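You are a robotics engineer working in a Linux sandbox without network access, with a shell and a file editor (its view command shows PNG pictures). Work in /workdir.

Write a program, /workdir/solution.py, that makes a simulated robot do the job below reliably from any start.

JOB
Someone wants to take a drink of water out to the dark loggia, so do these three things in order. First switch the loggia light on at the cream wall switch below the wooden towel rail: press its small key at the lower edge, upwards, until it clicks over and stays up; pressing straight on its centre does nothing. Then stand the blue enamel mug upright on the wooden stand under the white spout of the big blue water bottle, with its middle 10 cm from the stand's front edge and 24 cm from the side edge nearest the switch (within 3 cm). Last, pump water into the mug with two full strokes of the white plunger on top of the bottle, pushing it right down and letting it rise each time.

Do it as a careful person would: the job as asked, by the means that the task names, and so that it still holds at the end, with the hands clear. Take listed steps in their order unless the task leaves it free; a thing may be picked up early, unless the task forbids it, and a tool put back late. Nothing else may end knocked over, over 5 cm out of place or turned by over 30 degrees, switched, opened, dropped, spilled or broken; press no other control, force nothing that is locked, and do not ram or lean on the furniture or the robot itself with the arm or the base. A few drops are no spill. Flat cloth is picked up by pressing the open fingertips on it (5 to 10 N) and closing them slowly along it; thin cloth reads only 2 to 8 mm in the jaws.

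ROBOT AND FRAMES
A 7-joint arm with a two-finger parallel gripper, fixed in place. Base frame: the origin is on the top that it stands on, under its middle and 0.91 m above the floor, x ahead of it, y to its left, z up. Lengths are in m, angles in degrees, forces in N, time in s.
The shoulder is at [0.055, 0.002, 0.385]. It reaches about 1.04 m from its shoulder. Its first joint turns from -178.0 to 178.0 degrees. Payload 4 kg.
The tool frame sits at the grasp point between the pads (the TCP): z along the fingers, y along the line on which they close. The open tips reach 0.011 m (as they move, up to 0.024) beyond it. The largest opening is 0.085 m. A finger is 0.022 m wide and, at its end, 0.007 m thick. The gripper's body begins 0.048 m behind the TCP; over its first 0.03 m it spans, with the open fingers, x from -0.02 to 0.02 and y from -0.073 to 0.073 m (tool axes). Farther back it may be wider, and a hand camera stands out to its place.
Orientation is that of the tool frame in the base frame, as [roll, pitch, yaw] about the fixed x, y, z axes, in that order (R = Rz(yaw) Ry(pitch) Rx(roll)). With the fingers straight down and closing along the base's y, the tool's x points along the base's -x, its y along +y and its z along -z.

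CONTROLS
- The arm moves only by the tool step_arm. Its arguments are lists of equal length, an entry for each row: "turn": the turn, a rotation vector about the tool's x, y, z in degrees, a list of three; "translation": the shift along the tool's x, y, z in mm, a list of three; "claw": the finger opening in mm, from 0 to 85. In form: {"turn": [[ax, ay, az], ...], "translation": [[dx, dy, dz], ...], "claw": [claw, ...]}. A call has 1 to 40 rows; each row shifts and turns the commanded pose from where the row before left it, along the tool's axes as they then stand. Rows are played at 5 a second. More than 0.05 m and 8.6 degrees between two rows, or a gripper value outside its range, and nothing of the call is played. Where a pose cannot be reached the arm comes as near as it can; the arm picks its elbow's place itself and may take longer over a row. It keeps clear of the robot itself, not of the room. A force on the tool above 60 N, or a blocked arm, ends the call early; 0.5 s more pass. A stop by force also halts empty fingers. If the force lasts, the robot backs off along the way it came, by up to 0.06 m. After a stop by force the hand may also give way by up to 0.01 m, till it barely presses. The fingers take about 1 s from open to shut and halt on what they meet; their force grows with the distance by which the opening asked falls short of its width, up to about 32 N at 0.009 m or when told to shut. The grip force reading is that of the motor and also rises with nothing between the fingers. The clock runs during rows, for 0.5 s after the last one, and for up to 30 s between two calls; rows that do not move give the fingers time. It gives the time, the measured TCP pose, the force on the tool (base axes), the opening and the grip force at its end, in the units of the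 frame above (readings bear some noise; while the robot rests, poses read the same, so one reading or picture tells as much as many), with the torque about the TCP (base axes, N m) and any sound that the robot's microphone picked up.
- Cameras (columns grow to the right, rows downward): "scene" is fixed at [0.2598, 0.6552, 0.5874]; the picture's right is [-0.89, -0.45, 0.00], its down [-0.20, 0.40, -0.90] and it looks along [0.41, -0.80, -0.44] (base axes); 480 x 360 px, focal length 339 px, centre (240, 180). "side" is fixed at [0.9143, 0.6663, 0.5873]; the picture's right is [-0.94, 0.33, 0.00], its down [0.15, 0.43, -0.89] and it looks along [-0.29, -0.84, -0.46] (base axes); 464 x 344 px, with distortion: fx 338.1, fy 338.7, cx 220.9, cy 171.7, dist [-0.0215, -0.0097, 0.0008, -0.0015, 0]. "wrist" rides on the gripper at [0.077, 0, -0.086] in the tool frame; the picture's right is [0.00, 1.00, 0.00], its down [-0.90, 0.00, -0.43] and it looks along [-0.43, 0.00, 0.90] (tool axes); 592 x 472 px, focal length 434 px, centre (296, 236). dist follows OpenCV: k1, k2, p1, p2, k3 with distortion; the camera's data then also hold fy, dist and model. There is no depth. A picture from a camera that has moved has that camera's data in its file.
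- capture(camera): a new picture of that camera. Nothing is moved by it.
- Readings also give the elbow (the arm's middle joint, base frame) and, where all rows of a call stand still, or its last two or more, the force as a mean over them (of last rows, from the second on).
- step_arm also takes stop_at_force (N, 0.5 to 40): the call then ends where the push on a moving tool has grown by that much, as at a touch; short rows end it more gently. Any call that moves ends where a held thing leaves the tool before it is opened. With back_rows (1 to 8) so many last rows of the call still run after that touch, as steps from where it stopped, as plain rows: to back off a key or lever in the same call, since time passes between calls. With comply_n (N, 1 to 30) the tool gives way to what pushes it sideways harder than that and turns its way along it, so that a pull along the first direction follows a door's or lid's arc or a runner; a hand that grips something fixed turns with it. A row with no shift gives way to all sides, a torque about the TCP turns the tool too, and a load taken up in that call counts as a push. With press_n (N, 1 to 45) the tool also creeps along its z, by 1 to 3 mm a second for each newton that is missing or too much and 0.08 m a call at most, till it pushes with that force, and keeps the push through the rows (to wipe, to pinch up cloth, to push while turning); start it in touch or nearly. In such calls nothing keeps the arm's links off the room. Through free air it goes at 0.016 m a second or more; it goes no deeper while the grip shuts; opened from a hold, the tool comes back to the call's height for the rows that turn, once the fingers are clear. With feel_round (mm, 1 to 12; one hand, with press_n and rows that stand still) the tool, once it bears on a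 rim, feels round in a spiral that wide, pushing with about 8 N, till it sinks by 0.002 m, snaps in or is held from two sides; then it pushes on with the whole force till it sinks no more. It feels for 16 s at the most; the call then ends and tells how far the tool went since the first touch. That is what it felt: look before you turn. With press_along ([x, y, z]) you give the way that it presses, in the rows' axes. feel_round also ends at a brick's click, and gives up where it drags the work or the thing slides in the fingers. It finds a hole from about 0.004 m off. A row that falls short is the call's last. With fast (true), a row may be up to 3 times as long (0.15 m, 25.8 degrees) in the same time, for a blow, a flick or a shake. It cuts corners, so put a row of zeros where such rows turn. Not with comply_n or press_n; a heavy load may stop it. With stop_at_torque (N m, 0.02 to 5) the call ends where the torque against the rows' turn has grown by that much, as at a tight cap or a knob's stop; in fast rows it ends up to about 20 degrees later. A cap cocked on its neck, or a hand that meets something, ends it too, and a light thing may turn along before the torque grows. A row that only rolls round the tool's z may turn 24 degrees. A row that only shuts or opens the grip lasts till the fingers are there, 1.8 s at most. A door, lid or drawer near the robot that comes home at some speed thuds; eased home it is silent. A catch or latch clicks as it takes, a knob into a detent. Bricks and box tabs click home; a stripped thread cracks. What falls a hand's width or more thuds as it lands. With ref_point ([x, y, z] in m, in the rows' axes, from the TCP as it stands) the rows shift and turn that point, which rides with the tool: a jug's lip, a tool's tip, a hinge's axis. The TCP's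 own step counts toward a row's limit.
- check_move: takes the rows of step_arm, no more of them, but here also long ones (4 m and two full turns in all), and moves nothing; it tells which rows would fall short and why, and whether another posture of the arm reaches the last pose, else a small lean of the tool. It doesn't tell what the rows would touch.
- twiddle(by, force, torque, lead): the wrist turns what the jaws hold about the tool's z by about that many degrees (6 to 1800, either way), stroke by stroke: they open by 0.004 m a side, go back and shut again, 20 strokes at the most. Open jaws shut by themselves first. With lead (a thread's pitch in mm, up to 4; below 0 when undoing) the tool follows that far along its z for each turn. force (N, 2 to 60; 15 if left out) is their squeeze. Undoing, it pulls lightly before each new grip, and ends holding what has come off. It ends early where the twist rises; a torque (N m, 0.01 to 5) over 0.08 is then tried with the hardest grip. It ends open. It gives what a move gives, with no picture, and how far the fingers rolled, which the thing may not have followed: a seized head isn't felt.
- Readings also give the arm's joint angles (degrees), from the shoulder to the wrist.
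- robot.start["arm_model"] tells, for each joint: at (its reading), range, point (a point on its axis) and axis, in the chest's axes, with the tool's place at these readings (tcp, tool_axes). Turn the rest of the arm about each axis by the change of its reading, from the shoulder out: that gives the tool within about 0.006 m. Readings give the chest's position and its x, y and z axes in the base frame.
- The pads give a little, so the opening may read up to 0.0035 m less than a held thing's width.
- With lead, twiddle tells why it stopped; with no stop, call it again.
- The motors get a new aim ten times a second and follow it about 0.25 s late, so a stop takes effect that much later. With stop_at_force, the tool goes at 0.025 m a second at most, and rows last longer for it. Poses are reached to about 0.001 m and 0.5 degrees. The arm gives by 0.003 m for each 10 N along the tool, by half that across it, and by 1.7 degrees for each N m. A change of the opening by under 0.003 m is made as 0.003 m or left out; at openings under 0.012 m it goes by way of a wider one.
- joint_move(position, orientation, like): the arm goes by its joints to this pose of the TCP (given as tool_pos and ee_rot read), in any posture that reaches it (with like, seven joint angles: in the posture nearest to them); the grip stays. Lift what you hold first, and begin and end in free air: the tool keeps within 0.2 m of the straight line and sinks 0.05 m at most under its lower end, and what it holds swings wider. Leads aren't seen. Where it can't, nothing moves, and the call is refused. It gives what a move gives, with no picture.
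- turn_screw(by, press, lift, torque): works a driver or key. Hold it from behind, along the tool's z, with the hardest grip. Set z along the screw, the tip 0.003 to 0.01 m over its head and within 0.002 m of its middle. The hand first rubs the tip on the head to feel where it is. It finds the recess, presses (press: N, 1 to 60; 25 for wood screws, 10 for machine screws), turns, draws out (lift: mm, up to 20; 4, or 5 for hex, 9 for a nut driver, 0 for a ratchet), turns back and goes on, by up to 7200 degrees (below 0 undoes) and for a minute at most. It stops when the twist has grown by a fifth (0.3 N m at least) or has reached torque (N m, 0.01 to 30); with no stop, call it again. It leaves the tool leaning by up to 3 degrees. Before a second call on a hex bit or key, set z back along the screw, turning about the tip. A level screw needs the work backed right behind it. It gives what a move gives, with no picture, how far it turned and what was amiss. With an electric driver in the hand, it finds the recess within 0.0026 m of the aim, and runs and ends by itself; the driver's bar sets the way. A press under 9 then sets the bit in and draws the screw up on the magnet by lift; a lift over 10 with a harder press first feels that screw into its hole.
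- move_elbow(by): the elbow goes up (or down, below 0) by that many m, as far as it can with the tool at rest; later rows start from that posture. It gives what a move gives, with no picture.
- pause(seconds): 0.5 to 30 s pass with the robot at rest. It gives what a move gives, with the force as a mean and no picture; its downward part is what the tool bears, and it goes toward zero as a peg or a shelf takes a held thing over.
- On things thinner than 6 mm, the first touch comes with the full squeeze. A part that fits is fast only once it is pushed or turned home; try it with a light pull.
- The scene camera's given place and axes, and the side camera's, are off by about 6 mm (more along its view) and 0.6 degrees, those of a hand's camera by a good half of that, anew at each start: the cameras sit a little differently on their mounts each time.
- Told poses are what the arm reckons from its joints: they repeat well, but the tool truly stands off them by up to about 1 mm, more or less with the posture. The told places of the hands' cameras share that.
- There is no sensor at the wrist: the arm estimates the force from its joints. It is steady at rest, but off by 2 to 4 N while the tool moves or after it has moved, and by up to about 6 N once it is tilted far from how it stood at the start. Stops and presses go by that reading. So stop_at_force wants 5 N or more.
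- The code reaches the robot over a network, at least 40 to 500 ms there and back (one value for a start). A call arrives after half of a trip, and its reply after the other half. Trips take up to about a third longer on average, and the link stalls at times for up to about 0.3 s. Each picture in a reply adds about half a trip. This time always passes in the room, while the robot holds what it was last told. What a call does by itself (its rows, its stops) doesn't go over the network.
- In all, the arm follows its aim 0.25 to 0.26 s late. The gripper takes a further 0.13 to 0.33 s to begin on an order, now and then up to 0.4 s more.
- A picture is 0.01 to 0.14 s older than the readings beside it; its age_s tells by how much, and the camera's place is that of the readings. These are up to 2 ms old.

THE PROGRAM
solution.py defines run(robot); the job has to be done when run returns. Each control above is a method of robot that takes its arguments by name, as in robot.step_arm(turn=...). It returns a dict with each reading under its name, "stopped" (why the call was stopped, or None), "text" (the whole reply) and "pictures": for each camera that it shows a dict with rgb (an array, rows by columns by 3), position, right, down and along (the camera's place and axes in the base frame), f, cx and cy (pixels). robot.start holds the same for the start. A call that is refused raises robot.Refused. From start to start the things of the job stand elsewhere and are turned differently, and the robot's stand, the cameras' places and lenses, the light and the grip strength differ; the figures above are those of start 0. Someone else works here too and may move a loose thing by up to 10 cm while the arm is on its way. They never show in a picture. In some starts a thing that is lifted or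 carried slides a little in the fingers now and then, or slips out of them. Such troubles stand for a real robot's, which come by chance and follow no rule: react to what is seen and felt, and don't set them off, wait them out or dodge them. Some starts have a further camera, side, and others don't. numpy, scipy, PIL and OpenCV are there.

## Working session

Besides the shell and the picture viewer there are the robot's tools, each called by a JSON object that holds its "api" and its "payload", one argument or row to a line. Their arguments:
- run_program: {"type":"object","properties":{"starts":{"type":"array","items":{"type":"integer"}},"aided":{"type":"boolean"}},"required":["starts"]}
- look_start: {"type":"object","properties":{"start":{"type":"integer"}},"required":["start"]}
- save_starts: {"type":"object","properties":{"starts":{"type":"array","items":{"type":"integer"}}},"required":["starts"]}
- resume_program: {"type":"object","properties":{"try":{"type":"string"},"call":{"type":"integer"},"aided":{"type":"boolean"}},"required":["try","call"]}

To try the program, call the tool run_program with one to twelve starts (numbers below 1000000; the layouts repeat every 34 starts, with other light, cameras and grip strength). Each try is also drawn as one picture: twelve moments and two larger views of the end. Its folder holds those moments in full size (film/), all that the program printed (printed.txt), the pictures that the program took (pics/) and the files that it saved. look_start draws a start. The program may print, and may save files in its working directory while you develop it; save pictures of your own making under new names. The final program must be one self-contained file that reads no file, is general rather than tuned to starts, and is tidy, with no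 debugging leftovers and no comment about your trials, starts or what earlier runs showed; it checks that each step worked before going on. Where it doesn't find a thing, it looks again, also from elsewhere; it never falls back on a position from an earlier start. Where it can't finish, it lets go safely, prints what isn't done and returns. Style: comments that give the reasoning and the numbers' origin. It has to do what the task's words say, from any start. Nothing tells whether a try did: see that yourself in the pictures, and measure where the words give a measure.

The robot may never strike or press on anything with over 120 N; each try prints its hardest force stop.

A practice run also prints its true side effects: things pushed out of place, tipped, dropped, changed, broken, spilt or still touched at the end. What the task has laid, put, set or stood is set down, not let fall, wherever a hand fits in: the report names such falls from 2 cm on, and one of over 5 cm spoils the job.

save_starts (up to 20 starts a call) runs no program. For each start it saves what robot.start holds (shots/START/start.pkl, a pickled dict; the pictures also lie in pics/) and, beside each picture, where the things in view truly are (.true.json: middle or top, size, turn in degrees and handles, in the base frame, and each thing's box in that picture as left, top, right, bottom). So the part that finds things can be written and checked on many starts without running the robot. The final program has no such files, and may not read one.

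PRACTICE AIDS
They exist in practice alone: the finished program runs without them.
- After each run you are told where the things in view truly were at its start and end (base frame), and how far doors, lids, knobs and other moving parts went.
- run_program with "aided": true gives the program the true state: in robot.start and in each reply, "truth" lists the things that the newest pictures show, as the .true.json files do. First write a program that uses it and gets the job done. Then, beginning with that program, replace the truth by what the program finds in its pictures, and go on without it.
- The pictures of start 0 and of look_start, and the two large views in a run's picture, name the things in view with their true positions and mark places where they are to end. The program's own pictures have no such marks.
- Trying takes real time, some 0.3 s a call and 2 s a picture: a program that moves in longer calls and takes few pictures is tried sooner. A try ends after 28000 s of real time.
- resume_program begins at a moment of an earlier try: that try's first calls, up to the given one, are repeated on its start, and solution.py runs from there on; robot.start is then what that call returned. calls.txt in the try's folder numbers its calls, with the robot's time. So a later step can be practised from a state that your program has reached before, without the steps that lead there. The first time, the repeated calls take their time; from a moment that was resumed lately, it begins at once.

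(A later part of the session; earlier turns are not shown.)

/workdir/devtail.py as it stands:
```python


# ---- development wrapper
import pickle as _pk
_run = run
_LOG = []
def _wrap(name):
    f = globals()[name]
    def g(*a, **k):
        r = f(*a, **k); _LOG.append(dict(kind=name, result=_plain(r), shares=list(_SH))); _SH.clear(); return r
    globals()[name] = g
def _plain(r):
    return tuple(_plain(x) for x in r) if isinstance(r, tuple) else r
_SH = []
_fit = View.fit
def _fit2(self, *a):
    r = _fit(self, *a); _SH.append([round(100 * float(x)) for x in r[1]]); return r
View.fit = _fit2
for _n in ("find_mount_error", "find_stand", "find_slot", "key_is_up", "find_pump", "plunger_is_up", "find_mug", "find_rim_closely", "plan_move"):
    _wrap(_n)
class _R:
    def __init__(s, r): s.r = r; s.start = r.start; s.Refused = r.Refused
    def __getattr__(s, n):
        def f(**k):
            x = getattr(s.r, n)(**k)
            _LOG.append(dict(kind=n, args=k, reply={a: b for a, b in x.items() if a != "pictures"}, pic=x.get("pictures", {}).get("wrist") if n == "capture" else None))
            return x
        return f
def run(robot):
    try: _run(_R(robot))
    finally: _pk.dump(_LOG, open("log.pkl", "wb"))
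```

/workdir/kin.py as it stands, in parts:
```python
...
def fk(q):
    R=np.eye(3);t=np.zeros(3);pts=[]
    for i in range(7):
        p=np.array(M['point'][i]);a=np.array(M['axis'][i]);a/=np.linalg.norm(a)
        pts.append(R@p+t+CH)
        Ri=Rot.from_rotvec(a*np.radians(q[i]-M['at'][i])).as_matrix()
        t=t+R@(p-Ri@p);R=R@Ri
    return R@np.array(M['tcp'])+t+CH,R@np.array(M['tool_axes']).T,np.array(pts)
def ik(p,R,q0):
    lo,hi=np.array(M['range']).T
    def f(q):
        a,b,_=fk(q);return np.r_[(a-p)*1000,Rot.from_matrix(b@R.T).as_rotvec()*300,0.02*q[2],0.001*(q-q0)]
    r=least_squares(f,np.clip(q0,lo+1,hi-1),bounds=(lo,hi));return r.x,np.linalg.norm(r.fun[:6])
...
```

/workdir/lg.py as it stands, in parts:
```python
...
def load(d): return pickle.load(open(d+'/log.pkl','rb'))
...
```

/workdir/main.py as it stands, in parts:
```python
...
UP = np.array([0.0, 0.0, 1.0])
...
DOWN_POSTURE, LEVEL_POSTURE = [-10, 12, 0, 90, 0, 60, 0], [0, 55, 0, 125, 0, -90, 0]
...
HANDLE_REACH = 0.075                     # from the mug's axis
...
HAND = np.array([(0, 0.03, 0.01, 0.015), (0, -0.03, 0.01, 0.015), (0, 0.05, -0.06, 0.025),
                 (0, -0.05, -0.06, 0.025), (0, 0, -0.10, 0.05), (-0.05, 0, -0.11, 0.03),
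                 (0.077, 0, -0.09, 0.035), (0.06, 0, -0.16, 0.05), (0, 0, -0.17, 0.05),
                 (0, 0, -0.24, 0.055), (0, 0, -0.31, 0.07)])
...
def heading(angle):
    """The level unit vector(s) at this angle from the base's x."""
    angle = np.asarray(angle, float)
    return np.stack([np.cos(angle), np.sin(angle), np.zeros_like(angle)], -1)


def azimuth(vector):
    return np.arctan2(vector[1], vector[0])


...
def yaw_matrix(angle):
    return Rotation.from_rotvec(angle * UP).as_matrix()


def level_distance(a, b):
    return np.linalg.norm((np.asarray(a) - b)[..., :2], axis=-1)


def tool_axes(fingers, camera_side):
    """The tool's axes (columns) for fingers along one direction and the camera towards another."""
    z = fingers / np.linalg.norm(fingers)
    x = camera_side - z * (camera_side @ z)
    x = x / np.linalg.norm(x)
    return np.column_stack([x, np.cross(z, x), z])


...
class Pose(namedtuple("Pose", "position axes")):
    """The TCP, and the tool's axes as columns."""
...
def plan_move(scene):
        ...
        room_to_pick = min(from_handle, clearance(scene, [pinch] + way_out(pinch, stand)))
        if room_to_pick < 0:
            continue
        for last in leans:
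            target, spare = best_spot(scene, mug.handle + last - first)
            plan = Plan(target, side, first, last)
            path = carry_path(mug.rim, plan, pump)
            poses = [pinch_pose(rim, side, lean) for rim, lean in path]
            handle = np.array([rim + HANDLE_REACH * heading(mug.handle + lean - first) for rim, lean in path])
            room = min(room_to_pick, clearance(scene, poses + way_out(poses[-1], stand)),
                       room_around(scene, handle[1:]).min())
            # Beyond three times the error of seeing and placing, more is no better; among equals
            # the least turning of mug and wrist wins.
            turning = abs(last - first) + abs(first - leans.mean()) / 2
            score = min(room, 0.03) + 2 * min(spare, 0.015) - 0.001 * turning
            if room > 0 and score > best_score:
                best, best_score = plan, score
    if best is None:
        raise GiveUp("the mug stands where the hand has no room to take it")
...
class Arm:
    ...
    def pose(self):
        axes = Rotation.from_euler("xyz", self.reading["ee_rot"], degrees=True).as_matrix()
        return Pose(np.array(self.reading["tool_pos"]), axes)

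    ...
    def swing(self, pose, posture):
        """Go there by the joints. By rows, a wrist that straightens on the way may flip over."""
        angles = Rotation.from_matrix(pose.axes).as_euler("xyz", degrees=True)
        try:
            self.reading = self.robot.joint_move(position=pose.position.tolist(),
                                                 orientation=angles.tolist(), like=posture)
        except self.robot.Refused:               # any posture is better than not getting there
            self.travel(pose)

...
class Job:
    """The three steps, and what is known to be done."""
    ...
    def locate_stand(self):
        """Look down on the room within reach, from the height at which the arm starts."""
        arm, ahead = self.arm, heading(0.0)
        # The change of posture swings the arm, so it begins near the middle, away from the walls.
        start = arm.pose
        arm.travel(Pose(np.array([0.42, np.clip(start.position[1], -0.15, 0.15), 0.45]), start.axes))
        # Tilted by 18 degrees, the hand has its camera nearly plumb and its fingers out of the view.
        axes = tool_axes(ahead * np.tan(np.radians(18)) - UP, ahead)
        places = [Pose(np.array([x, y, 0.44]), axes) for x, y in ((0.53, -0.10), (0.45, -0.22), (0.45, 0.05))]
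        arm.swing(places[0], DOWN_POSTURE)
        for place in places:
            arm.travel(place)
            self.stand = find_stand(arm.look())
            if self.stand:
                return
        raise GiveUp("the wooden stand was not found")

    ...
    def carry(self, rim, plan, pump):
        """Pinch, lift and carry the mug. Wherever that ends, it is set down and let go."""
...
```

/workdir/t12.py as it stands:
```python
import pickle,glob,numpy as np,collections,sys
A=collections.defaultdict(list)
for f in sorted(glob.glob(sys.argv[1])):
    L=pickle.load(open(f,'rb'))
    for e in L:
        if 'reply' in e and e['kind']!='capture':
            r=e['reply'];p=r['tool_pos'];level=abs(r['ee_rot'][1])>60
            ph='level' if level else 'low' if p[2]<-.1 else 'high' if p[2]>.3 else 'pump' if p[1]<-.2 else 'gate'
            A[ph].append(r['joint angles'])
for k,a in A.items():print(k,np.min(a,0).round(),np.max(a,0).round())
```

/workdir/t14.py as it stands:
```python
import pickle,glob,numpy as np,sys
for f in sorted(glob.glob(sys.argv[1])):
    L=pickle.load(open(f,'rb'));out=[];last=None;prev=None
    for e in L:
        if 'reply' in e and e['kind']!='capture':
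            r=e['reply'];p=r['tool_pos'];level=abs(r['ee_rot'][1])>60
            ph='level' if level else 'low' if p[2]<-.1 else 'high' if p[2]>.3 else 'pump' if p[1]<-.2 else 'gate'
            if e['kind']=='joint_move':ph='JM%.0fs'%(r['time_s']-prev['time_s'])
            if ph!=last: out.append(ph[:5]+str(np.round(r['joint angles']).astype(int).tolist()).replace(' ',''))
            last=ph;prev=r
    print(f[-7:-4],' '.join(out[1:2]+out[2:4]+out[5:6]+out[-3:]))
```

```bash
cd /workdir && for d in runs/013_*; do cp $d/log.pkl logs/$(basename $d).pkl; done; python3 t14.py 'logs/013*'; python3 st.py 'logs/013*'; python3 t12.py 'logs/013*'; cmp <(cat main.py devtail.py) solution.py && echo same
```

```text
162 JM7s[-20,11,-6,90,-3,61,15] high[-20,11,-6,91,-4,60,16] JM10s[-1,54,3,129,4,-92,-3] JM8s[-33,16,-13,98,-4,50,24] high[-26,16,-3,97,-8,50,27] pump[-27,57,3,56,-2,67,30] high[-26,16,-4,97,-8,50,28]
163 JM8s[-18,11,-3,91,-4,61,16] high[-18,11,-3,91,-4,61,16] JM10s[-8,55,-6,136,4,-101,5] JM8s[-37,10,-13,104,-6,50,28] high[31,47,106,105,118,-88,-99] pump[0,73,82,69,109,-89,-112] high[31,47,106,105,118,-88,-99]
164 JM10s[-25,12,-12,90,-2,61,14] high[-25,11,-12,91,-2,60,14] JM10s[-4,54,1,130,4,-93,0] JM8s[-34,16,-13,97,-4,51,24] high[29,45,98,98,118,-84,-107] pump[-4,73,76,55,112,-89,-123] high[29,45,97,98,118,-83,-107]
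165 JM10s[-21,11,-7,90,-4,61,16] high[-21,11,-7,91,-3,61,15] JM10s[-12,56,-10,139,7,-104,10] JM9s[-39,9,-13,106,-8,49,30] high[33,47,108,107,118,-88,-98] pump[0,72,81,71,109,-88,-112] high[32,46,106,107,119,-87,-98]
166 JM9s[-22,11,-8,91,-3,61,15] high[-22,11,-8,91,-3,61,15] JM9s[-2,53,4,128,4,-92,-3] JM8s[-34,17,-13,97,-4,50,24] high[-27,16,-4,96,-7,51,27] pump[-28,56,2,57,-1,66,29] high[-27,16,-5,97,-7,51,26]
167 JM9s[-16,11,-2,91,-4,61,16] high[-17,11,-2,91,-5,61,17] JM9s[3,54,-2,129,-4,-93,1] JM8s[-24,13,-9,100,-4,50,18] high[-29,15,-16,99,0,50,15] pump[-28,51,-10,71,9,59,18] high[-30,15,-18,99,0,49,14]
168 JM8s[-19,11,-5,90,-4,61,16] high[-19,11,-5,90,-4,61,16] JM9s[-2,54,2,127,4,-90,-2] JM8s[-33,18,-12,95,-4,50,24] high[-25,17,-2,95,-8,52,27] pump[-27,58,3,54,-3,69,30] high[-25,17,-3,95,-7,51,27]
169 JM9s[-18,11,-4,91,-4,61,16] high[-18,11,-4,91,-4,61,16] JM10s[-9,54,-4,135,7,-99,4] JM8s[-39,12,-14,102,-6,49,29] high[32,42,101,104,121,-82,-102] pump[-1,70,77,68,113,-86,-113] high[32,42,101,104,122,-82,-102]
162 [0.256 0.202 0.173] Fmax 35 click plan+1:20>130 no:rim_closely1[[6]] plan+1:40>120 stop@-0.247 bottom0.1068/[-13, 7, 30] bottom0.1067/[-13, 6, 32]
163 [0.231 0.223 0.173] Fmax 43 click plan+1:20>130 stop@-0.235 stop@-0.235 bottom0.1065/[-13, 6, 40] bottom0.1064/[-11, 5, 32]
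164 [0.229 0.212 0.174] Fmax 39 click plan+1:20>130 stop@-0.249 bottom0.1070/[-12, 6, 34] bottom0.1073/[-11, 6, 37]
165 [0.229 0.231 0.171] Fmax 44 click plan+1:30>130 stop@-0.249 bottom0.1062/[-12, 8, 34] bottom0.1060/[-14, 10, 40]
166 [0.214 0.202 0.172] Fmax 39 click plan+1:30>120 stop@-0.249 bottom0.1062/[-12, 8, 33] bottom0.1063/[-13, 9, 36]
167 [0.169 0.178 0.188] Fmax 50 click plan+1:90>90 stop@-0.249 bottom0.1064/[-17, 7, 46] bottom0.1065/[-16, 6, 40]
168 [0.223 0.203 0.175] Fmax 37 click plan+1:20>120 stop@-0.248 bottom0.1066/[-13, 6, 34] bottom0.1066/[-13, 8, 34]
169 [0.227 0.227 0.175] Fmax 39 click plan+1:20>120 stop@-0.250 bottom0.1063/[-10, 8, 31] bottom0.1062/[-11, 9, 37]
find_stand min [64] median [71.] 33
find_mount_error min [92] median [100.] 16
find_slot min [100] median [100.] 16
find_pump min [ 94 100  31  75] median [100. 100.  50. 100.] 25
find_mug min [58] median [90.] 49
find_rim_closely0 min [94] median [98.] 9
find_rim_closely1 min [83] median [84.] 8
find_rim_closely2 min [65] median [77.] 8
find_rim_closely3 min [42] median [51.] 8
plunger_is_up min [62] median [81.] 24
high [ -39.    8.  -60.   86.   -9.  -88. -166.] [ 33.  47. 108. 107. 122.  84. 156.]
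level [ -12.   53.  -11.   90.   -6. -104.   -3.] [  5.  67.   4. 139.   7. -65.  10.]
gate [ -2.  40. -20.  68.  14. -40. -12.] [ 54.  61.  78. 123. 120.  80.  67.]
low [ -5.  83.  -8.  49.  18. -43. -13.] [ 41. 115.  55. 110.  74.  59.  46.]
pump [ -29.   50.  -11.   54.   -3.  -89. -123.] [  1.  79.  82.  74. 114.  69.  30.]
same
```

View /workdir/runs/013_start164/film.png

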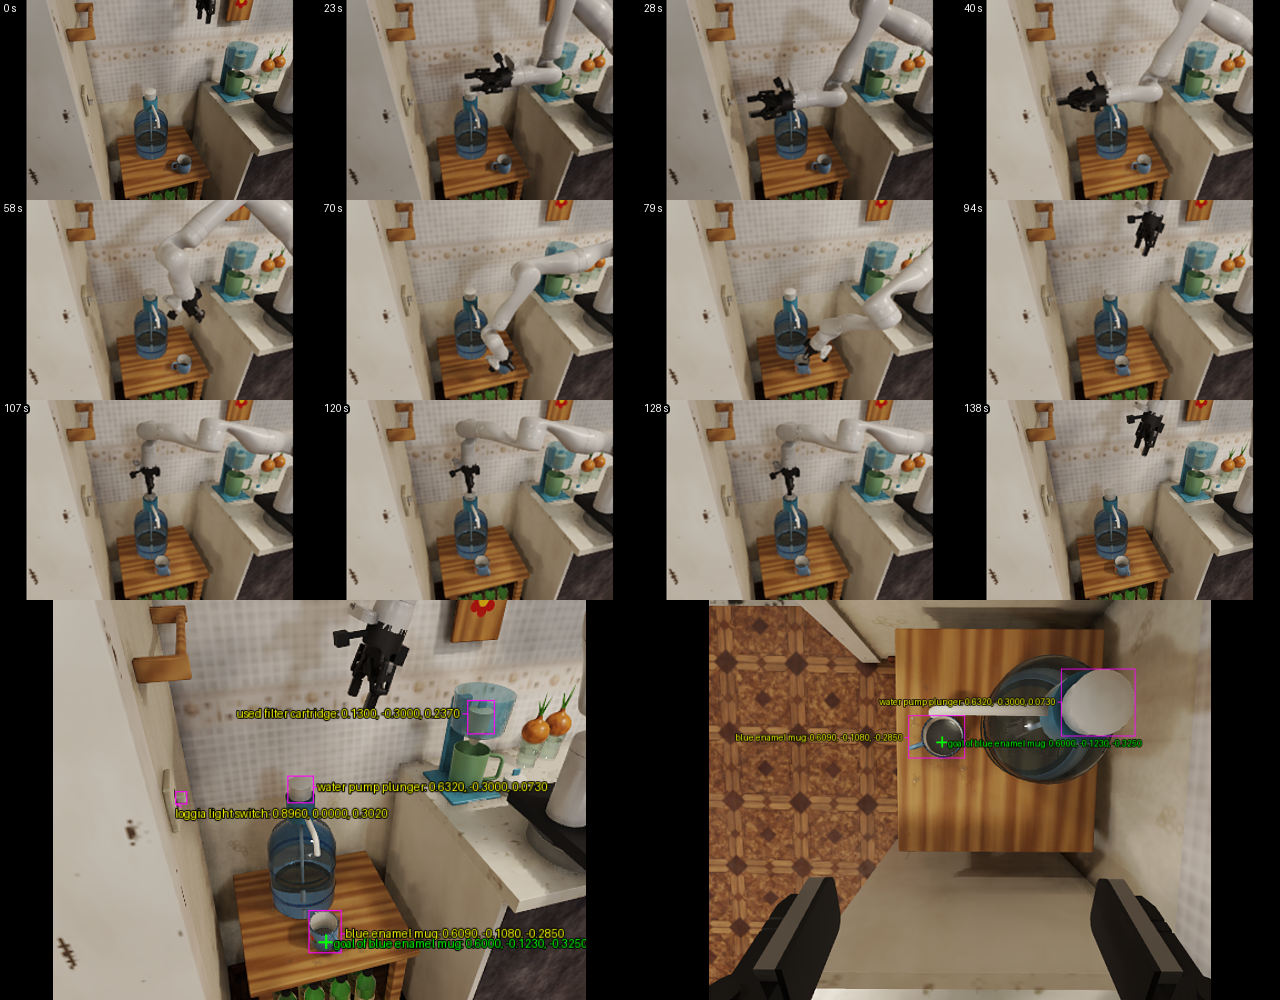

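```bash
cd /workdir && python3 - <<'E'
import pickle,glob,numpy as np
for f in ('logs/013_start164.pkl','logs/013_start163.pkl','logs/013_start162.pkl'):
    L=pickle.load(open(f,'rb'));on=False;t=0
    print(f)
    for e in L:
        if e['kind']=='plan_move':on=True
        if e['kind']=='plunger_is_up':break
        if 'reply' in e:
            r=e['reply']
            if on and e['kind']!='capture': print('  %.1f'%(r['time_s']-t),len(e['args'].get('claw',[])),np.round(r['tool_pos'],3),np.round(r['joint angles']).astype(int),np.round(r['elbow'],2))
            t=r['time_s']
E
python3 - <<'E'
import pickle,glob,numpy as np
for f in sorted(glob.glob('/workdir/logs/01*')):
    L=pickle.load(open(f,'rb'))
    for e in L:
        if 'reply' in e and e['kind']!='capture':
            q=e['reply']['joint angles']
            if max(abs(q[4]),abs(q[6]))>140: print(f[-7:-4],e['kind'],e['reply']['time_s'],np.round(e['reply']['tool_pos'],2),np.round(q).astype(int))
E
```

```text
logs/013_start164.pkl
137 step_arm 1.0 [0.42 0.05 0.45] [-49  29 -89  89  29  90 140]
138 step_arm 2.1 [ 0.42 -0.15  0.45] [ -29   11   -8   86    2   83 -159]
140 step_arm 1.2 [0.42 0.09 0.45] [-36  19 -67  88  17  85 148]
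141 step_arm 1.6 [0.42 0.15 0.45] [ 14  11 -10  86   2  83 156]
142 step_arm 2.3 [ 0.42 -0.15  0.45] [ -16   11    8   87   -2   83 -156]
144 step_arm 1.1 [ 0.42 -0.15  0.45] [  13   12   46   88   -9   84 -147]
145 step_arm 1.2 [0.42 0.03 0.45] [122 -30  84  93  29  90 142]
146 step_arm 1.3 [ 0.42 -0.02  0.45] [114 -32  82  93  31  92 148]
147 step_arm 1.4 [ 0.42 -0.07  0.45] [  31    9   52   92   -7   83 -159]
148 step_arm 1.4 [ 0.42 -0.15  0.45] [ -19   11    5   86   -1   83 -156]
150 step_arm 1.2 [0.42 0.15 0.45] [-15  16 -51  85  13  84 144]
151 step_arm 1.4 [ 0.42 -0.15  0.45] [  -8   10   18   87   -3   83 -154]
152 step_arm 1.3 [0.42 0.13 0.45] [-21  16 -54  86  13  84 148]
153 step_arm 1.5 [0.42 0.06 0.45] [126 -28  87  92  28  89 140]
154 step_arm 1.4 [0.42 0.15 0.45] [ 16  11  -8  86   2  83 156]
155 step_arm 1.3 [0.42 0.15 0.45] [-18  17 -54  85  14  84 143]
156 step_arm 1.5 [0.42 0.15 0.45] [  5  12 -22  86   4  83 153]
157 step_arm 2.0 [ 0.42 -0.15  0.45] [ -28   11   -6   86    1   83 -159]
158 step_arm 0.9 [ 0.42 -0.07  0.45] [  31    9   50   92   -7   83 -160]
159 step_arm 1.2 [ 0.42 -0.05  0.45] [  34    8   49   92   -6   83 -164]
160 step_arm 2.0 [ 0.42 -0.15  0.45] [ -27   11   -6   86    1   83 -158]
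161 step_arm 1.5 [ 0.42 -0.15  0.45] [  -4   11   24   87   -4   83 -152]
162 step_arm 1.0 [0.42 0.11 0.45] [-28  17 -60  87  15  84 148]
163 step_arm 1.6 [0.42 0.15 0.45] [ 15  11  -9  86   2  83 156]
164 step_arm 2.1 [ 0.42 -0.15  0.45] [ -14   11   11   87   -2   83 -155]
165 step_arm 1.5 [ 0.42 -0.08  0.45] [ -11    8    2   90    0   82 -166]
166 step_arm 2.1 [ 0.42 -0.15  0.45] [ -14   10   11   87   -2   83 -155]
167 step_arm 1.0 [ 0.42 -0.12  0.45] [  19   11   46   89   -8   83 -152]
168 step_arm 1.2 [0.42 0.15 0.45] [ -1  13 -31  86   7  83 151]
169 step_arm 1.0 [ 0.42 -0.12  0.45] [  23   11   52   90   -9   83 -151]Traceback (most recent call last):
  File "<stdin>", line 11, in <module>
KeyError: 'time_s'
```

```bash
cd /workdir && python3 - <<'E'
import pickle,glob,numpy as np
for f in ('logs/013_start164.pkl','logs/013_start163.pkl','logs/013_start162.pkl'):
    L=pickle.load(open(f,'rb'));on=False;t=0
    print(f)
    for e in L:
        if e['kind']=='plan_move':on=True
        if e['kind']=='plunger_is_up':break
        if 'reply' in e and e['kind']!='capture':
            r=e['reply']
            if on: print('  %.1f'%(r['time_s']-t),len(e['args'].get('claw',[])),np.round(r['tool_pos'],3),np.round(r['joint angles']).astype(int),np.round(r['elbow'],2),r['gripper_width'],r['contact_force'])
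            t=r['time_s']
E
```

```text
logs/013_start164.pkl
  4.0 8 [0.523 0.012 0.16 ] [  0  54 -11  74  15  77   5] [ 0.4  -0.01  0.63] 0.0436 [2.3, -0.3, 0.1]
  2.9 10 [ 0.521 -0.049 -0.158] [-3 90 -6 59 18 56  8] [ 0.48 -0.03  0.39] 0.0436 [1.5, 0.0, -0.1]
  3.4 9 [ 0.506 -0.054 -0.195] [-3 93 -5 58 18 53  8] [ 0.48 -0.03  0.36] 0.0436 [1.7, 0.6, -0.4]
  3.0 7 [ 0.495 -0.058 -0.219] [-4 96 -5 58 19 51  9] [ 0.48 -0.03  0.34] 0.0436 [1.7, -1.5, 0.8]
  3.2 8 [ 0.482 -0.063 -0.25 ] [ -4 100  -4  56  19  49   8] [ 0.47 -0.03  0.31] 0.0436 [1.4, 0.3, 0.4]
  2.8 2 [ 0.482 -0.063 -0.249] [ -4 100  -4  56  19  49   8] [ 0.47 -0.03  0.32] 0.0072 [1.4, -0.7, 1.2]
  1.9 5 [ 0.482 -0.063 -0.234] [-5 97 -6 59 21 49  7] [ 0.48 -0.04  0.33] 0.0072 [2.6, -0.4, -1.1]
  4.1 16 [ 0.585 -0.144 -0.236] [ 24 104  44  83  53 -22  42] [0.43 0.16 0.28] 0.0072 [0.4, 0.1, -1.8]
  3.0 13 [ 0.585 -0.145 -0.249] [ 24 106  44  81  51 -22  42] [0.43 0.16 0.26] 0.0072 [1.3, 0.0, -1.6]
  1.9 2 [ 0.585 -0.145 -0.249] [ 24 106  44  81  51 -22  42] [0.43 0.16 0.26] 0.0436 [1.5, 0.2, -0.7]
  2.3 7 [ 0.558 -0.112 -0.158] [ 31  96  46  99  50 -27  46] [0.42 0.21 0.34] 0.0436 [1.0, -0.9, -0.3]
  2.9 10 [ 0.556 -0.052  0.161] [ 47  56  66 114 115 -32   3] [0.31 0.25 0.62] 0.0436 [0.9, 0.3, -0.6]
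  4.5 18 [ 0.529 -0.16   0.375] [  29   45   98   98  118  -84 -107] [0.33 0.14 0.68] 0.0853 [0.7, 0.9, -0.6]
  3.7 8 [ 0.635 -0.302  0.183] [  -4   73   76   55  112  -89 -123] [ 0.46 -0.04  0.5 ] 0.0 [1.0, -1.0, -0.6]
logs/013_start163.pkl
  3.1 8 [0.474 0.012 0.162] [ -2  50 -13  86  16  71   2] [ 0.38 -0.02  0.66] 0.0447 [-0.6, -4.7, 1.8]
  2.7 10 [ 0.475 -0.048 -0.158] [-4 86 -6 72 21 47  5] [ 0.48 -0.03  0.41] 0.0447 [-2.6, -1.5, 0.9]
  2.7 10 [ 0.456 -0.054 -0.196] [-5 90 -6 72 23 44  3] [ 0.48 -0.04  0.38] 0.0447 [-0.2, -4.0, 1.4]
  2.1 7 [ 0.446 -0.057 -0.22 ] [-5 93 -5 70 23 42  3] [ 0.48 -0.04  0.36] 0.0447 [0.1, -3.1, 2.2]
  2.3 8 [ 0.434 -0.063 -0.25 ] [-5 97 -5 68 24 41  4] [ 0.48 -0.04  0.33] 0.0447 [-1.1, -3.1, 0.7]
  2.1 2 [ 0.434 -0.063 -0.25 ] [-5 97 -5 68 24 41  4] [ 0.48 -0.04  0.33] 0.0073 [-0.5, -3.7, 1.4]
  1.6 5 [ 0.434 -0.063 -0.235] [-5 95 -5 70 24 40  4] [ 0.48 -0.04  0.35] 0.006 [-0.6, -3.4, -1.7]
  3.7 16 [ 0.534 -0.146 -0.235] [ 34 113  54  93  42 -37  37] [0.38 0.21 0.21] 0.0052 [-3.1, -1.9, -0.6]
  1.2 13 [ 0.534 -0.146 -0.235] [ 34 113  54  93  43 -37  37] [0.38 0.21 0.22] 0.0052 [-2.7, -1.8, -1.7]
  1.2 13 [ 0.534 -0.146 -0.235] [ 34 113  54  93  43 -37  38] [0.38 0.21 0.22] 0.0052 [-3.0, -1.7, -0.6]
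  1.5 2 [ 0.534 -0.146 -0.235] [ 34 113  54  93  43 -37  38] [0.38 0.21 0.22] 0.0439 [-2.8, -2.2, -1.2]
  1.8 6 [ 0.506 -0.113 -0.145] [ 41 103  55 110  44 -43  41] [0.37 0.26 0.28] 0.0439 [-3.3, -2.2, -0.4]
  2.5 10 [ 0.508 -0.053  0.175] [ 54  59  78 123 105 -40  15] [0.28 0.29 0.6 ] 0.0439 [-4.6, -2.9, 0.1]
  4.1 18 [ 0.482 -0.159  0.376] [ 31  47 106 105 118 -88 -99] [0.33 0.15 0.67] 0.0853 [-2.2, -1.0, -0.4]
  3.1 8 [ 0.585 -0.3    0.182] [   0   73   82   69  109  -89 -112] [ 0.46 -0.01  0.5 ] 0.0 [-1.4, -1.4, -0.6]
logs/013_start162.pkl
  3.5 8 [0.518 0.013 0.161] [  0  54 -11  75  14  77   5] [ 0.4  -0.01  0.63] 0.0445 [-1.9, -0.5, -0.9]
  2.7 10 [ 0.519 -0.048 -0.16 ] [-3 90 -6 60 18 56  9] [ 0.48 -0.03  0.39] 0.0445 [0.3, -0.7, -1.2]
  2.7 9 [ 0.505 -0.054 -0.194] [-3 93 -5 59 18 52  8] [ 0.48 -0.03  0.36] 0.0445 [-0.7, -0.2, 0.8]
  1.6 3 [ 0.518 -0.048 -0.159] [-3 89 -7 60 19 56  7] [ 0.48 -0.03  0.39] 0.0445 [-0.3, -1.4, 0.2]
  2.8 10 [0.519 0.012 0.161] [  0  54 -10  74  14  78   6] [ 0.4  -0.    0.63] 0.0445 [-0.8, 0.0, -2.3]
  2.4 8 [ 0.528 -0.161  0.373] [-35  17 -14  97  -4  50  24] [ 0.16 -0.07  0.79] 0.0848 [0.0, -0.5, -0.6]
  3.8 9 [0.559 0.018 0.16 ] [  4  57 -12  68  22  80  19] [0.41 0.02 0.61] 0.0447 [-0.5, -0.5, -1.5]
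  2.7 10 [ 0.56  -0.041 -0.16 ] [ 1 92 -8 54 27 59 19] [ 0.48 -0.    0.38] 0.0447 [-0.2, 0.6, 0.4]
  2.7 9 [ 0.548 -0.052 -0.194] [ 0 95 -7 53 27 56 19] [ 0.48 -0.01  0.35] 0.0447 [0.4, -0.3, -0.1]
  2.3 7 [ 0.539 -0.06  -0.22 ] [ 0 98 -6 52 28 54 19] [ 0.48 -0.01  0.33] 0.0447 [0.2, -1.5, 1.3]
  2.6 8 [ 0.528 -0.07  -0.249] [ -1 102  -6  49  28  53  20] [ 0.47 -0.01  0.3 ] 0.0447 [0.9, -0.5, 0.7]
  2.1 2 [ 0.528 -0.07  -0.249] [ -1 101  -6  49  28  53  20] [ 0.47 -0.01  0.3 ] 0.0073 [0.9, -0.4, 0.8]
  1.7 5 [ 0.528 -0.07  -0.234] [-1 99 -6 52 28 53 19] [ 0.47 -0.01  0.32] 0.0073 [0.1, -0.3, -3.2]
  3.3 13 [ 0.579 -0.144 -0.234] [18 99 33 81 61 -9 34] [0.46 0.12 0.31] 0.0068 [-1.0, 1.1, -1.1]
  2.6 13 [ 0.579 -0.146 -0.247] [ 18 101  33  79  61  -8  34] [0.46 0.12 0.3 ] 0.0068 [-2.1, -0.2, 0.7]
  1.6 2 [ 0.579 -0.146 -0.247] [ 18 101  33  79  61  -8  34] [0.46 0.12 0.3 ] 0.0439 [-1.7, -0.1, 0.2]
  1.9 6 [ 0.558 -0.108 -0.156] [ 26  90  36  96  58 -13  36] [0.44 0.18 0.38] 0.0439 [0.7, -0.8, -1.0]
  2.6 10 [ 0.557 -0.049  0.164] [  4  40  -5 108  52  34  67] [0.33 0.02 0.71] 0.0439 [1.3, -1.2, 0.1]
  4.1 17 [ 0.528 -0.16   0.373] [-26  16  -3  97  -8  50  27] [ 0.16 -0.05  0.79] 0.0853 [1.4, 0.0, -1.2]
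  3.1 8 [ 0.63  -0.3    0.182] [-27  57   3  56  -2  67  30] [ 0.37 -0.16  0.61] 0.0 [0.5, -0.4, -0.9]
```

```bash
cd /workdir && python3 - <<'E'
import kin,numpy as np
from main import *
np.set_printoptions(precision=3,suppress=True,linewidth=200)
for qa in ([29,45,98,98,118,-84,-107],[31,47,106,105,118,-88,-99],[44,38,102,109,126,-76,-109]):
    qa=np.array(qa,float);p,R,_=kin.fk(qa)
    qb,e=kin.ik(p,R,np.array(DOWN_POSTURE,float))
    F=[kin.fk(q) for q in np.linspace(qa,qb,21)]
    P=np.array([f[0] for f in F]);H=np.array([f[0]+HAND[:,:3]@f[1].T for f in F]).reshape(-1,3)
    print(p,qb.round(),'dev',(P-p).min(0),(P-p).max(0),'hand',H.min(0),H.max(0))
E
grep -n "joint_move" runs/013_start164/calls.txt; python3 - <<'E'
import pickle
L=pickle.load(open('/workdir/logs/013_start164.pkl','rb'))
for e in L:
    if e['kind']=='joint_move': print(e['reply']['text'][:300].replace('\n',' | '))
E
```

```text
[ 0.528 -0.165  0.38 ] [-24.  15.  -0.  96.  -9.  51.  28.] dev [ 0.    -0.249 -0.004] [0.174 0.    0.111] hand [ 0.43  -0.444  0.363] [ 0.714 -0.115  0.674]
[ 0.482 -0.162  0.374] [-26.  11.   0. 103. -10.  50.  32.] dev [ 0.    -0.269 -0.007] [0.164 0.    0.087] hand [ 0.389 -0.46   0.351] [ 0.657 -0.112  0.669]
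[ 0.477 -0.109  0.371] [-19.   8.   0. 107.  -8.  48.  24.] dev [ 0.    -0.219 -0.003] [0.182 0.    0.087] hand [ 0.385 -0.359  0.355] [ 0.672 -0.06   0.667]
2:2 11.7 s joint_move
5:5 23.1 s joint_move
18:18 52.4 s joint_move
time_s: 11.7 | tool_pos: [0.5297, -0.1002, 0.4395] | ee_rot: [180.0, -17.8, -0.1] | contact_force: [0.5, 0.5, 0.1] | ft_torque: [-0.11, 0.06, -0.06] | gripper_width: 0.0853 | gripper_force: 0.0 | joint angles: [-25.1, 11.6, -12.4, 90.3, -1.8, 61.0, 13.8] | elbow: [0.1331, -0.0401, 0.797] | chest position: [0.0, 0.000
time_s: 23.1 | tool_pos: [0.6903, -0.0228, 0.3201] | ee_rot: [-101.6, -90.0, -78.5] | contact_force: [-0.9, -0.8, 0.4] | ft_torque: [-0.09, 0.16, -0.09] | gripper_width: 0.0853 | gripper_force: 0.0 | joint angles: [-3.6, 53.7, 0.9, 129.5, 4.1, -93.3, -0.3] | elbow: [0.3981, -0.027, 0.6341] | chest position: [0.0, 0.0
time_s: 52.4 | tool_pos: [0.521, -0.1618, 0.3761] | ee_rot: [179.9, -18.1, 0.0] | contact_force: [1.0, 0.5, 1.0] | ft_torque: [0.03, 0.26, -0.13] | gripper_width: 0.0 | gripper_force: 17.8 | joint angles: [-33.9, 15.7, -12.8, 97.3, -4.1, 50.7, 24.2] | elbow: [0.15, -0.0668, 0.7901] | chest position: [0.0, 0.0001, 0.3
```

```bash
cd /workdir && python3 - <<'E'
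s=open('main.py').read()
def rep(a,b):
    global s
    assert s.count(a)==1,(s.count(a),a)
    s=s.replace(a,b)
rep('''        angles = Rotation.from_matrix(pose.axes).as_euler("xyz", degrees=True)
        try:
            self.reading = self.robot.joint_move(position=pose.position.tolist(),
                                                 orientation=angles.tolist(), like=posture)
''','''        try:
            self.reading = self.robot.joint_move(position=pose.position.tolist(),
                                                 orientation=roll_pitch_yaw(pose.axes), like=posture)
''')
rep('''def level_distance(a, b):''','''def roll_pitch_yaw(axes):
    """In degrees. Taking the yaw out first also works with the tool's x plumb."""
    yaw = azimuth(axes[:, 0])
    rest = yaw_matrix(-yaw) @ axes
    roll, pitch = np.arctan2(-rest[1, 2], rest[1, 1]), np.arctan2(-rest[2, 0], rest[0, 0])
    return np.degrees([roll, pitch, yaw]).tolist()


def level_distance(a, b):''')
rep('''            handle = np.array([rim + HANDLE_REACH * heading(mug.handle + lean - first) for rim, lean in path])
''','''            handle = np.array([rim + HANDLE_REACH * heading(mug.handle + lean - first)
                               for rim, lean in path])
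''')
rep('''        places = [Pose(np.array([x, y, 0.44]), axes) for x, y in ((0.53, -0.10), (0.45, -0.22), (0.45, 0.05))]
''','''        places = [Pose(np.array([x, y, 0.44]), axes)
                  for x, y in ((0.53, -0.10), (0.45, -0.22), (0.45, 0.05))]
''')
open('main.py','w').write(s)
E
python3 -W error - <<'E'
from main import *
Rs=[r.as_matrix() for r in Rotation.random(200)]+[tool_axes(heading(a),UP) for a in (0,.01,-.3)]
print(max(abs(Rotation.from_euler('xyz',roll_pitch_yaw(R),degrees=True).as_matrix()-R).max() for R in Rs))
E
cat > repick_tail.py <<'E'

# ---- test: the first carry ends off the goal, so the mug has to be taken again
_best, _mv, _n = best_spot, Job.move_mug, [0]
def best_spot(scene, handle):
    spot, m = _best(scene, handle)
    return (spot + _OFF[0] if _n[0] == 0 else spot), m
_OFF = [np.zeros(3)]
def _move(self, scene):
    _OFF[0] = [np.array([-.045, .015, 0]), np.array([.035, .01, 0]), np.array([0, .035, 0])][int(abs(self.arm.robot.start["tool_pos"][1]) * 1e4) % 3]
    _mv(self, scene)
    if level_distance(self.arm.pose.position, scene.mug.rim) > 0 and self.arm.robot is not None and _carried: _n[0] = 1
_carried = []
_carry = Job.carry
def _c(self, *a):
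    _carry(self, *a); _carried.append(1)
Job.carry, Job.move_mug = _c, _move
E
cat main.py repick_tail.py devtail.py > solution.py
```

```text
8.881784197001252e-16
```

{"api": "run_program", "payload": {
  "starts": [197,199,176,180,189,193],
  "aided": true
}}

```text
start 197: the program crashed; ended at 75 s after 37 calls; force stops 0; side effects: none; picture: runs/014_start197/film.png
truly, at the start (base frame, m): loggia light switch middle [0.846, 0.0, 0.288], slid to -0.0 (shut 0.0, open 0.014); blue enamel mug middle [0.459, -0.1, -0.285], turned 0.0 degrees; water pump cup spot top [0.55, -0.123, -0.325], turned 0.0 degrees; water pump plunger middle [0.582, -0.3, 0.073], slid to -0.0 (shut 0.0, open 0.03); painted bread board middle [0.035, -0.456, 0.554], turned 141.0 degrees; used filter cartridge middle [0.08, -0.3, 0.237], turned -180.0 degrees; drip water filter middle [0.08, -0.316, 0.15], turned -180.0 degrees; green jug middle [0.061, -0.289, 0.075], turned 150.0 degrees
truly, at the end (base frame, m): loggia light switch middle [0.846, 0.0, 0.302], slid to 0.014 (shut 0.0, open 0.014); blue enamel mug middle [0.558, -0.112, -0.285], turned 114.0 degrees; water pump cup spot top [0.55, -0.123, -0.325], turned 0.0 degrees; water pump plunger middle [0.582, -0.3, 0.073], slid to -0.0 (shut 0.0, open 0.03); pump water bottle middle [0.582, -0.258, -0.13], turned -180.0 degrees
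truly, parts that move: loggia light switch slides from 0 (shut) to 14 (open) mm: -0 at the start, -0 to 14 on the way, 14 at the end; water pump plunger slides from 0 (shut) to 30 (open) mm: -0 at the start, -0 to -0 on the way, -0 at the end
Traceback (most recent call last):
  File "solution.py", line 901, in run
    try: _run(_R(robot))
         ~~~~^^^^^^^^^^^
  File "solution.py", line 851, in run
    job.fill_mug()
    ~~~~~~~~~~~~^^
  File "solution.py", line 838, in fill_mug
    self.move_mug(scene)
    ~~~~~~~~~~~~~^^^^^^^
  File "solution.py", line 866, in _move
    if level_distance(self.arm.pose.position, scene.mug.rim) > 0 and self.arm.robot is not None and _carried: _n[0] = 1
                                                                                                              ~~^^^
TypeError: 'str' object does not support item assignment

start 199: the program crashed; ended at 76 s after 36 calls; force stops 0; side effects: none; picture: runs/014_start199/film.png
truly, at the start (base frame, m): loggia light switch middle [0.846, 0.0, 0.288], slid to -0.0 (shut 0.0, open 0.014); blue enamel mug middle [0.458, -0.1, -0.285], turned 0.0 degrees; water pump cup spot top [0.55, -0.123, -0.325], turned 0.0 degrees; water pump plunger middle [0.581, -0.3, 0.073], slid to -0.0 (shut 0.0, open 0.03)
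truly, at the end (base frame, m): loggia light switch middle [0.846, 0.0, 0.302], slid to 0.014 (shut 0.0, open 0.014); blue enamel mug middle [0.557, -0.111, -0.285], turned 111.0 degrees; water pump cup spot top [0.55, -0.123, -0.325], turned 0.0 degrees; water pump plunger middle [0.581, -0.3, 0.073], slid to -0.0 (shut 0.0, open 0.03); pump water bottle middle [0.581, -0.258, -0.13], turned -180.0 degrees
truly, parts that move: loggia light switch slides from 0 (shut) to 14 (open) mm: -0 at the start, -0 to 14 on the way, 14 at the end; water pump plunger slides from 0 (shut) to 30 (open) mm: -0 at the start, -0 to -0 on the way, -0 at the end
Traceback (most recent call last):
  File "solution.py", line 901, in run
    try: _run(_R(robot))
         ~~~~^^^^^^^^^^^
  File "solution.py", line 851, in run
    job.fill_mug()
    ~~~~~~~~~~~~^^
  File "solution.py", line 838, in fill_mug
    self.move_mug(scene)
    ~~~~~~~~~~~~~^^^^^^^
  File "solution.py", line 866, in _move
    if level_distance(self.arm.pose.position, scene.mug.rim) > 0 and self.arm.robot is not None and _carried: _n[0] = 1
                                                                                                              ~~^^^
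TypeError: 'str' object does not support item assignment

start 176: the program crashed; ended at 80 s after 36 calls; force stops 0; side effects: none; picture: runs/014_start176/film.png
truly, at the start (base frame, m): loggia light switch middle [0.846, 0.0, 0.288], slid to -0.0 (shut 0.0, open 0.014); blue enamel mug middle [0.446, -0.1, -0.285], turned 0.0 degrees; water pump cup spot top [0.55, -0.123, -0.325], turned 0.0 degrees; water pump plunger middle [0.569, -0.3, 0.073], slid to -0.0 (shut 0.0, open 0.03)
truly, at the end (base frame, m): loggia light switch middle [0.846, 0.0, 0.302], slid to 0.014 (shut 0.0, open 0.014); blue enamel mug middle [0.56, -0.116, -0.285], turned 71.0 degrees; water pump cup spot top [0.55, -0.123, -0.325], turned 0.0 degrees; water pump plunger middle [0.569, -0.3, 0.073], slid to -0.0 (shut 0.0, open 0.03); pump water bottle middle [0.569, -0.258, -0.13], turned -180.0 degrees
truly, parts that move: loggia light switch slides from 0 (shut) to 14 (open) mm: -0 at the start, -0 to 14 on the way, 14 at the end; water pump plunger slides from 0 (shut) to 30 (open) mm: -0 at the start, -0 to -0 on the way, -0 at the end
Traceback (most recent call last):
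  File "solution.py", line 901, in run
    try: _run(_R(robot))
         ~~~~^^^^^^^^^^^
  File "solution.py", line 851, in run
    job.fill_mug()
    ~~~~~~~~~~~~^^
  File "solution.py", line 838, in fill_mug
    self.move_mug(scene)
    ~~~~~~~~~~~~~^^^^^^^
  File "solution.py", line 866, in _move
    if level_distance(self.arm.pose.position, scene.mug.rim) > 0 and self.arm.robot is not None and _carried: _n[0] = 1
                                                                                                              ~~^^^
TypeError: 'str' object does not support item assignment

start 180: the program crashed; ended at 88 s after 47 calls; force stops 0; side effects: none; picture: runs/014_start180/film.png
truly, at the start (base frame, m): loggia light switch middle [0.897, 0.0, 0.288], slid to -0.0 (shut 0.0, open 0.014); blue enamel mug middle [0.477, -0.112, -0.285], turned 0.0 degrees; water pump cup spot top [0.6, -0.123, -0.325], turned 0.0 degrees; water pump plunger middle [0.6, -0.312, 0.073], slid to -0.0 (shut 0.0, open 0.03)
truly, at the end (base frame, m): loggia light switch middle [0.897, 0.0, 0.302], slid to 0.014 (shut 0.0, open 0.014); blue enamel mug middle [0.606, -0.128, -0.285], turned 1.0 degrees; water pump cup spot top [0.6, -0.123, -0.325], turned 0.0 degrees; water pump plunger middle [0.6, -0.312, 0.073], slid to -0.0 (shut 0.0, open 0.03); pump water bottle middle [0.6, -0.27, -0.13], turned -180.0 degrees
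truly, parts that move: loggia light switch slides from 0 (shut) to 14 (open) mm: -0 at the start, -0 to 14 on the way, 14 at the end; water pump plunger slides from 0 (shut) to 30 (open) mm: -0 at the start, -0 to -0 on the way, -0 at the end
Traceback (most recent call last):
  File "solution.py", line 901, in run
    try: _run(_R(robot))
         ~~~~^^^^^^^^^^^
  File "solution.py", line 851, in run
    job.fill_mug()
    ~~~~~~~~~~~~^^
  File "solution.py", line 838, in fill_mug
    self.move_mug(scene)
    ~~~~~~~~~~~~~^^^^^^^
  File "solution.py", line 866, in _move
    if level_distance(self.arm.pose.position, scene.mug.rim) > 0 and self.arm.robot is not None and _carried: _n[0] = 1
                                                                                                              ~~^^^
TypeError: 'str' object does not support item assignment

start 189: the program crashed; ended at 75 s after 36 calls; force stops 0; side effects: none; picture: runs/014_start189/film.png
truly, at the start (base frame, m): loggia light switch middle [0.897, 0.05, 0.288], slid to -0.0 (shut 0.0, open 0.014); blue enamel mug middle [0.503, -0.05, -0.285], turned 0.0 degrees; water pump cup spot top [0.6, -0.073, -0.325], turned 0.0 degrees; water pump plunger middle [0.626, -0.25, 0.073], slid to -0.0 (shut 0.0, open 0.03)
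truly, at the end (base frame, m): loggia light switch middle [0.897, 0.05, 0.302], slid to 0.014 (shut 0.0, open 0.014); blue enamel mug middle [0.606, -0.06, -0.285], turned 112.0 degrees; water pump cup spot top [0.6, -0.073, -0.325], turned 0.0 degrees; water pump plunger middle [0.626, -0.25, 0.073], slid to -0.0 (shut 0.0, open 0.03); pump water bottle middle [0.626, -0.208, -0.13], turned -180.0 degrees
truly, parts that move: loggia light switch slides from 0 (shut) to 14 (open) mm: -0 at the start, -0 to 14 on the way, 14 at the end; water pump plunger slides from 0 (shut) to 30 (open) mm: -0 at the start, -0 to -0 on the way, -0 at the end
Traceback (most recent call last):
  File "solution.py", line 901, in run
    try: _run(_R(robot))
         ~~~~^^^^^^^^^^^
  File "solution.py", line 851, in run
    job.fill_mug()
    ~~~~~~~~~~~~^^
  File "solution.py", line 838, in fill_mug
    self.move_mug(scene)
    ~~~~~~~~~~~~~^^^^^^^
  File "solution.py", line 866, in _move
    if level_distance(self.arm.pose.position, scene.mug.rim) > 0 and self.arm.robot is not None and _carried: _n[0] = 1
                                                                                                              ~~^^^
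TypeError: 'str' object does not support item assignment

start 193: the program crashed; ended at 80 s after 36 calls; force stops 0; side effects: none; picture: runs/014_start193/film.png
truly, at the start (base frame, m): loggia light switch middle [0.846, 0.0, 0.288], slid to -0.0 (shut 0.0, open 0.014); blue enamel mug middle [0.458, -0.1, -0.285], turned 0.0 degrees; water pump cup spot top [0.55, -0.123, -0.325], turned 0.0 degrees; water pump plunger middle [0.581, -0.3, 0.073], slid to -0.0 (shut 0.0, open 0.03)
truly, at the end (base frame, m): loggia light switch middle [0.846, 0.0, 0.302], slid to 0.014 (shut 0.0, open 0.014); blue enamel mug middle [0.561, -0.11, -0.285], turned 100.0 degrees; water pump cup spot top [0.55, -0.123, -0.325], turned 0.0 degrees; water pump plunger middle [0.581, -0.3, 0.073], slid to -0.0 (shut 0.0, open 0.03); pump water bottle middle [0.581, -0.258, -0.13], turned -180.0 degrees
truly, parts that move: loggia light switch slides from 0 (shut) to 14 (open) mm: -0 at the start, -0 to 14 on the way, 14 at the end; water pump plunger slides from 0 (shut) to 30 (open) mm: -0 at the start, -0 to -0 on the way, -0 at the end
Traceback (most recent call last):
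  File "solution.py", line 901, in run
    try: _run(_R(robot))
         ~~~~^^^^^^^^^^^
  File "solution.py", line 851, in run
    job.fill_mug()
    ~~~~~~~~~~~~^^
  File "solution.py", line 838, in fill_mug
    self.move_mug(scene)
    ~~~~~~~~~~~~~^^^^^^^
  File "solution.py", line 866, in _move
    if level_distance(self.arm.pose.position, scene.mug.rim) > 0 and self.arm.robot is not None and _carried: _n[0] = 1
                                                                                                              ~~^^^
TypeError: 'str' object does not support item assignment
```

```bash
cd /workdir && cat > repick_tail.py <<'E'

# ---- test: the first carry ends off the goal, so the mug has to be taken again
_T_carry, _T_done = Job.carry, []
def _T_c(self, rim, plan, pump):
    if not _T_done:
        off = [(-.045, .015, 0), (.035, .01, 0), (0, .035, 0)][int(abs(self.arm.robot.start["tool_pos"][0]) * 1e4) % 3]
        print("offset", off); plan = plan._replace(target=plan.target + off); _T_done.append(1)
    _T_carry(self, rim, plan, pump)
Job.carry = _T_c
E
cat main.py repick_tail.py devtail.py > solution.py; python3 - <<'E'
import runpy,numpy as np,types
g=runpy.run_path('/workdir/solution.py');G=g['Job'].carry.__globals__
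G['_T_carry']=lambda s,r,p,u:print(p.target)
me=types.SimpleNamespace(arm=types.SimpleNamespace(robot=types.SimpleNamespace(start={'tool_pos':[.3765,0,0]})))
for _ in range(2): g['Job'].carry(me,None,g['Plan'](np.zeros(3),1,0,0),None)
E
```

```text
offset (-0.045, 0.015, 0)
[-0.045  0.015  0.   ]
[0. 0. 0.]
```

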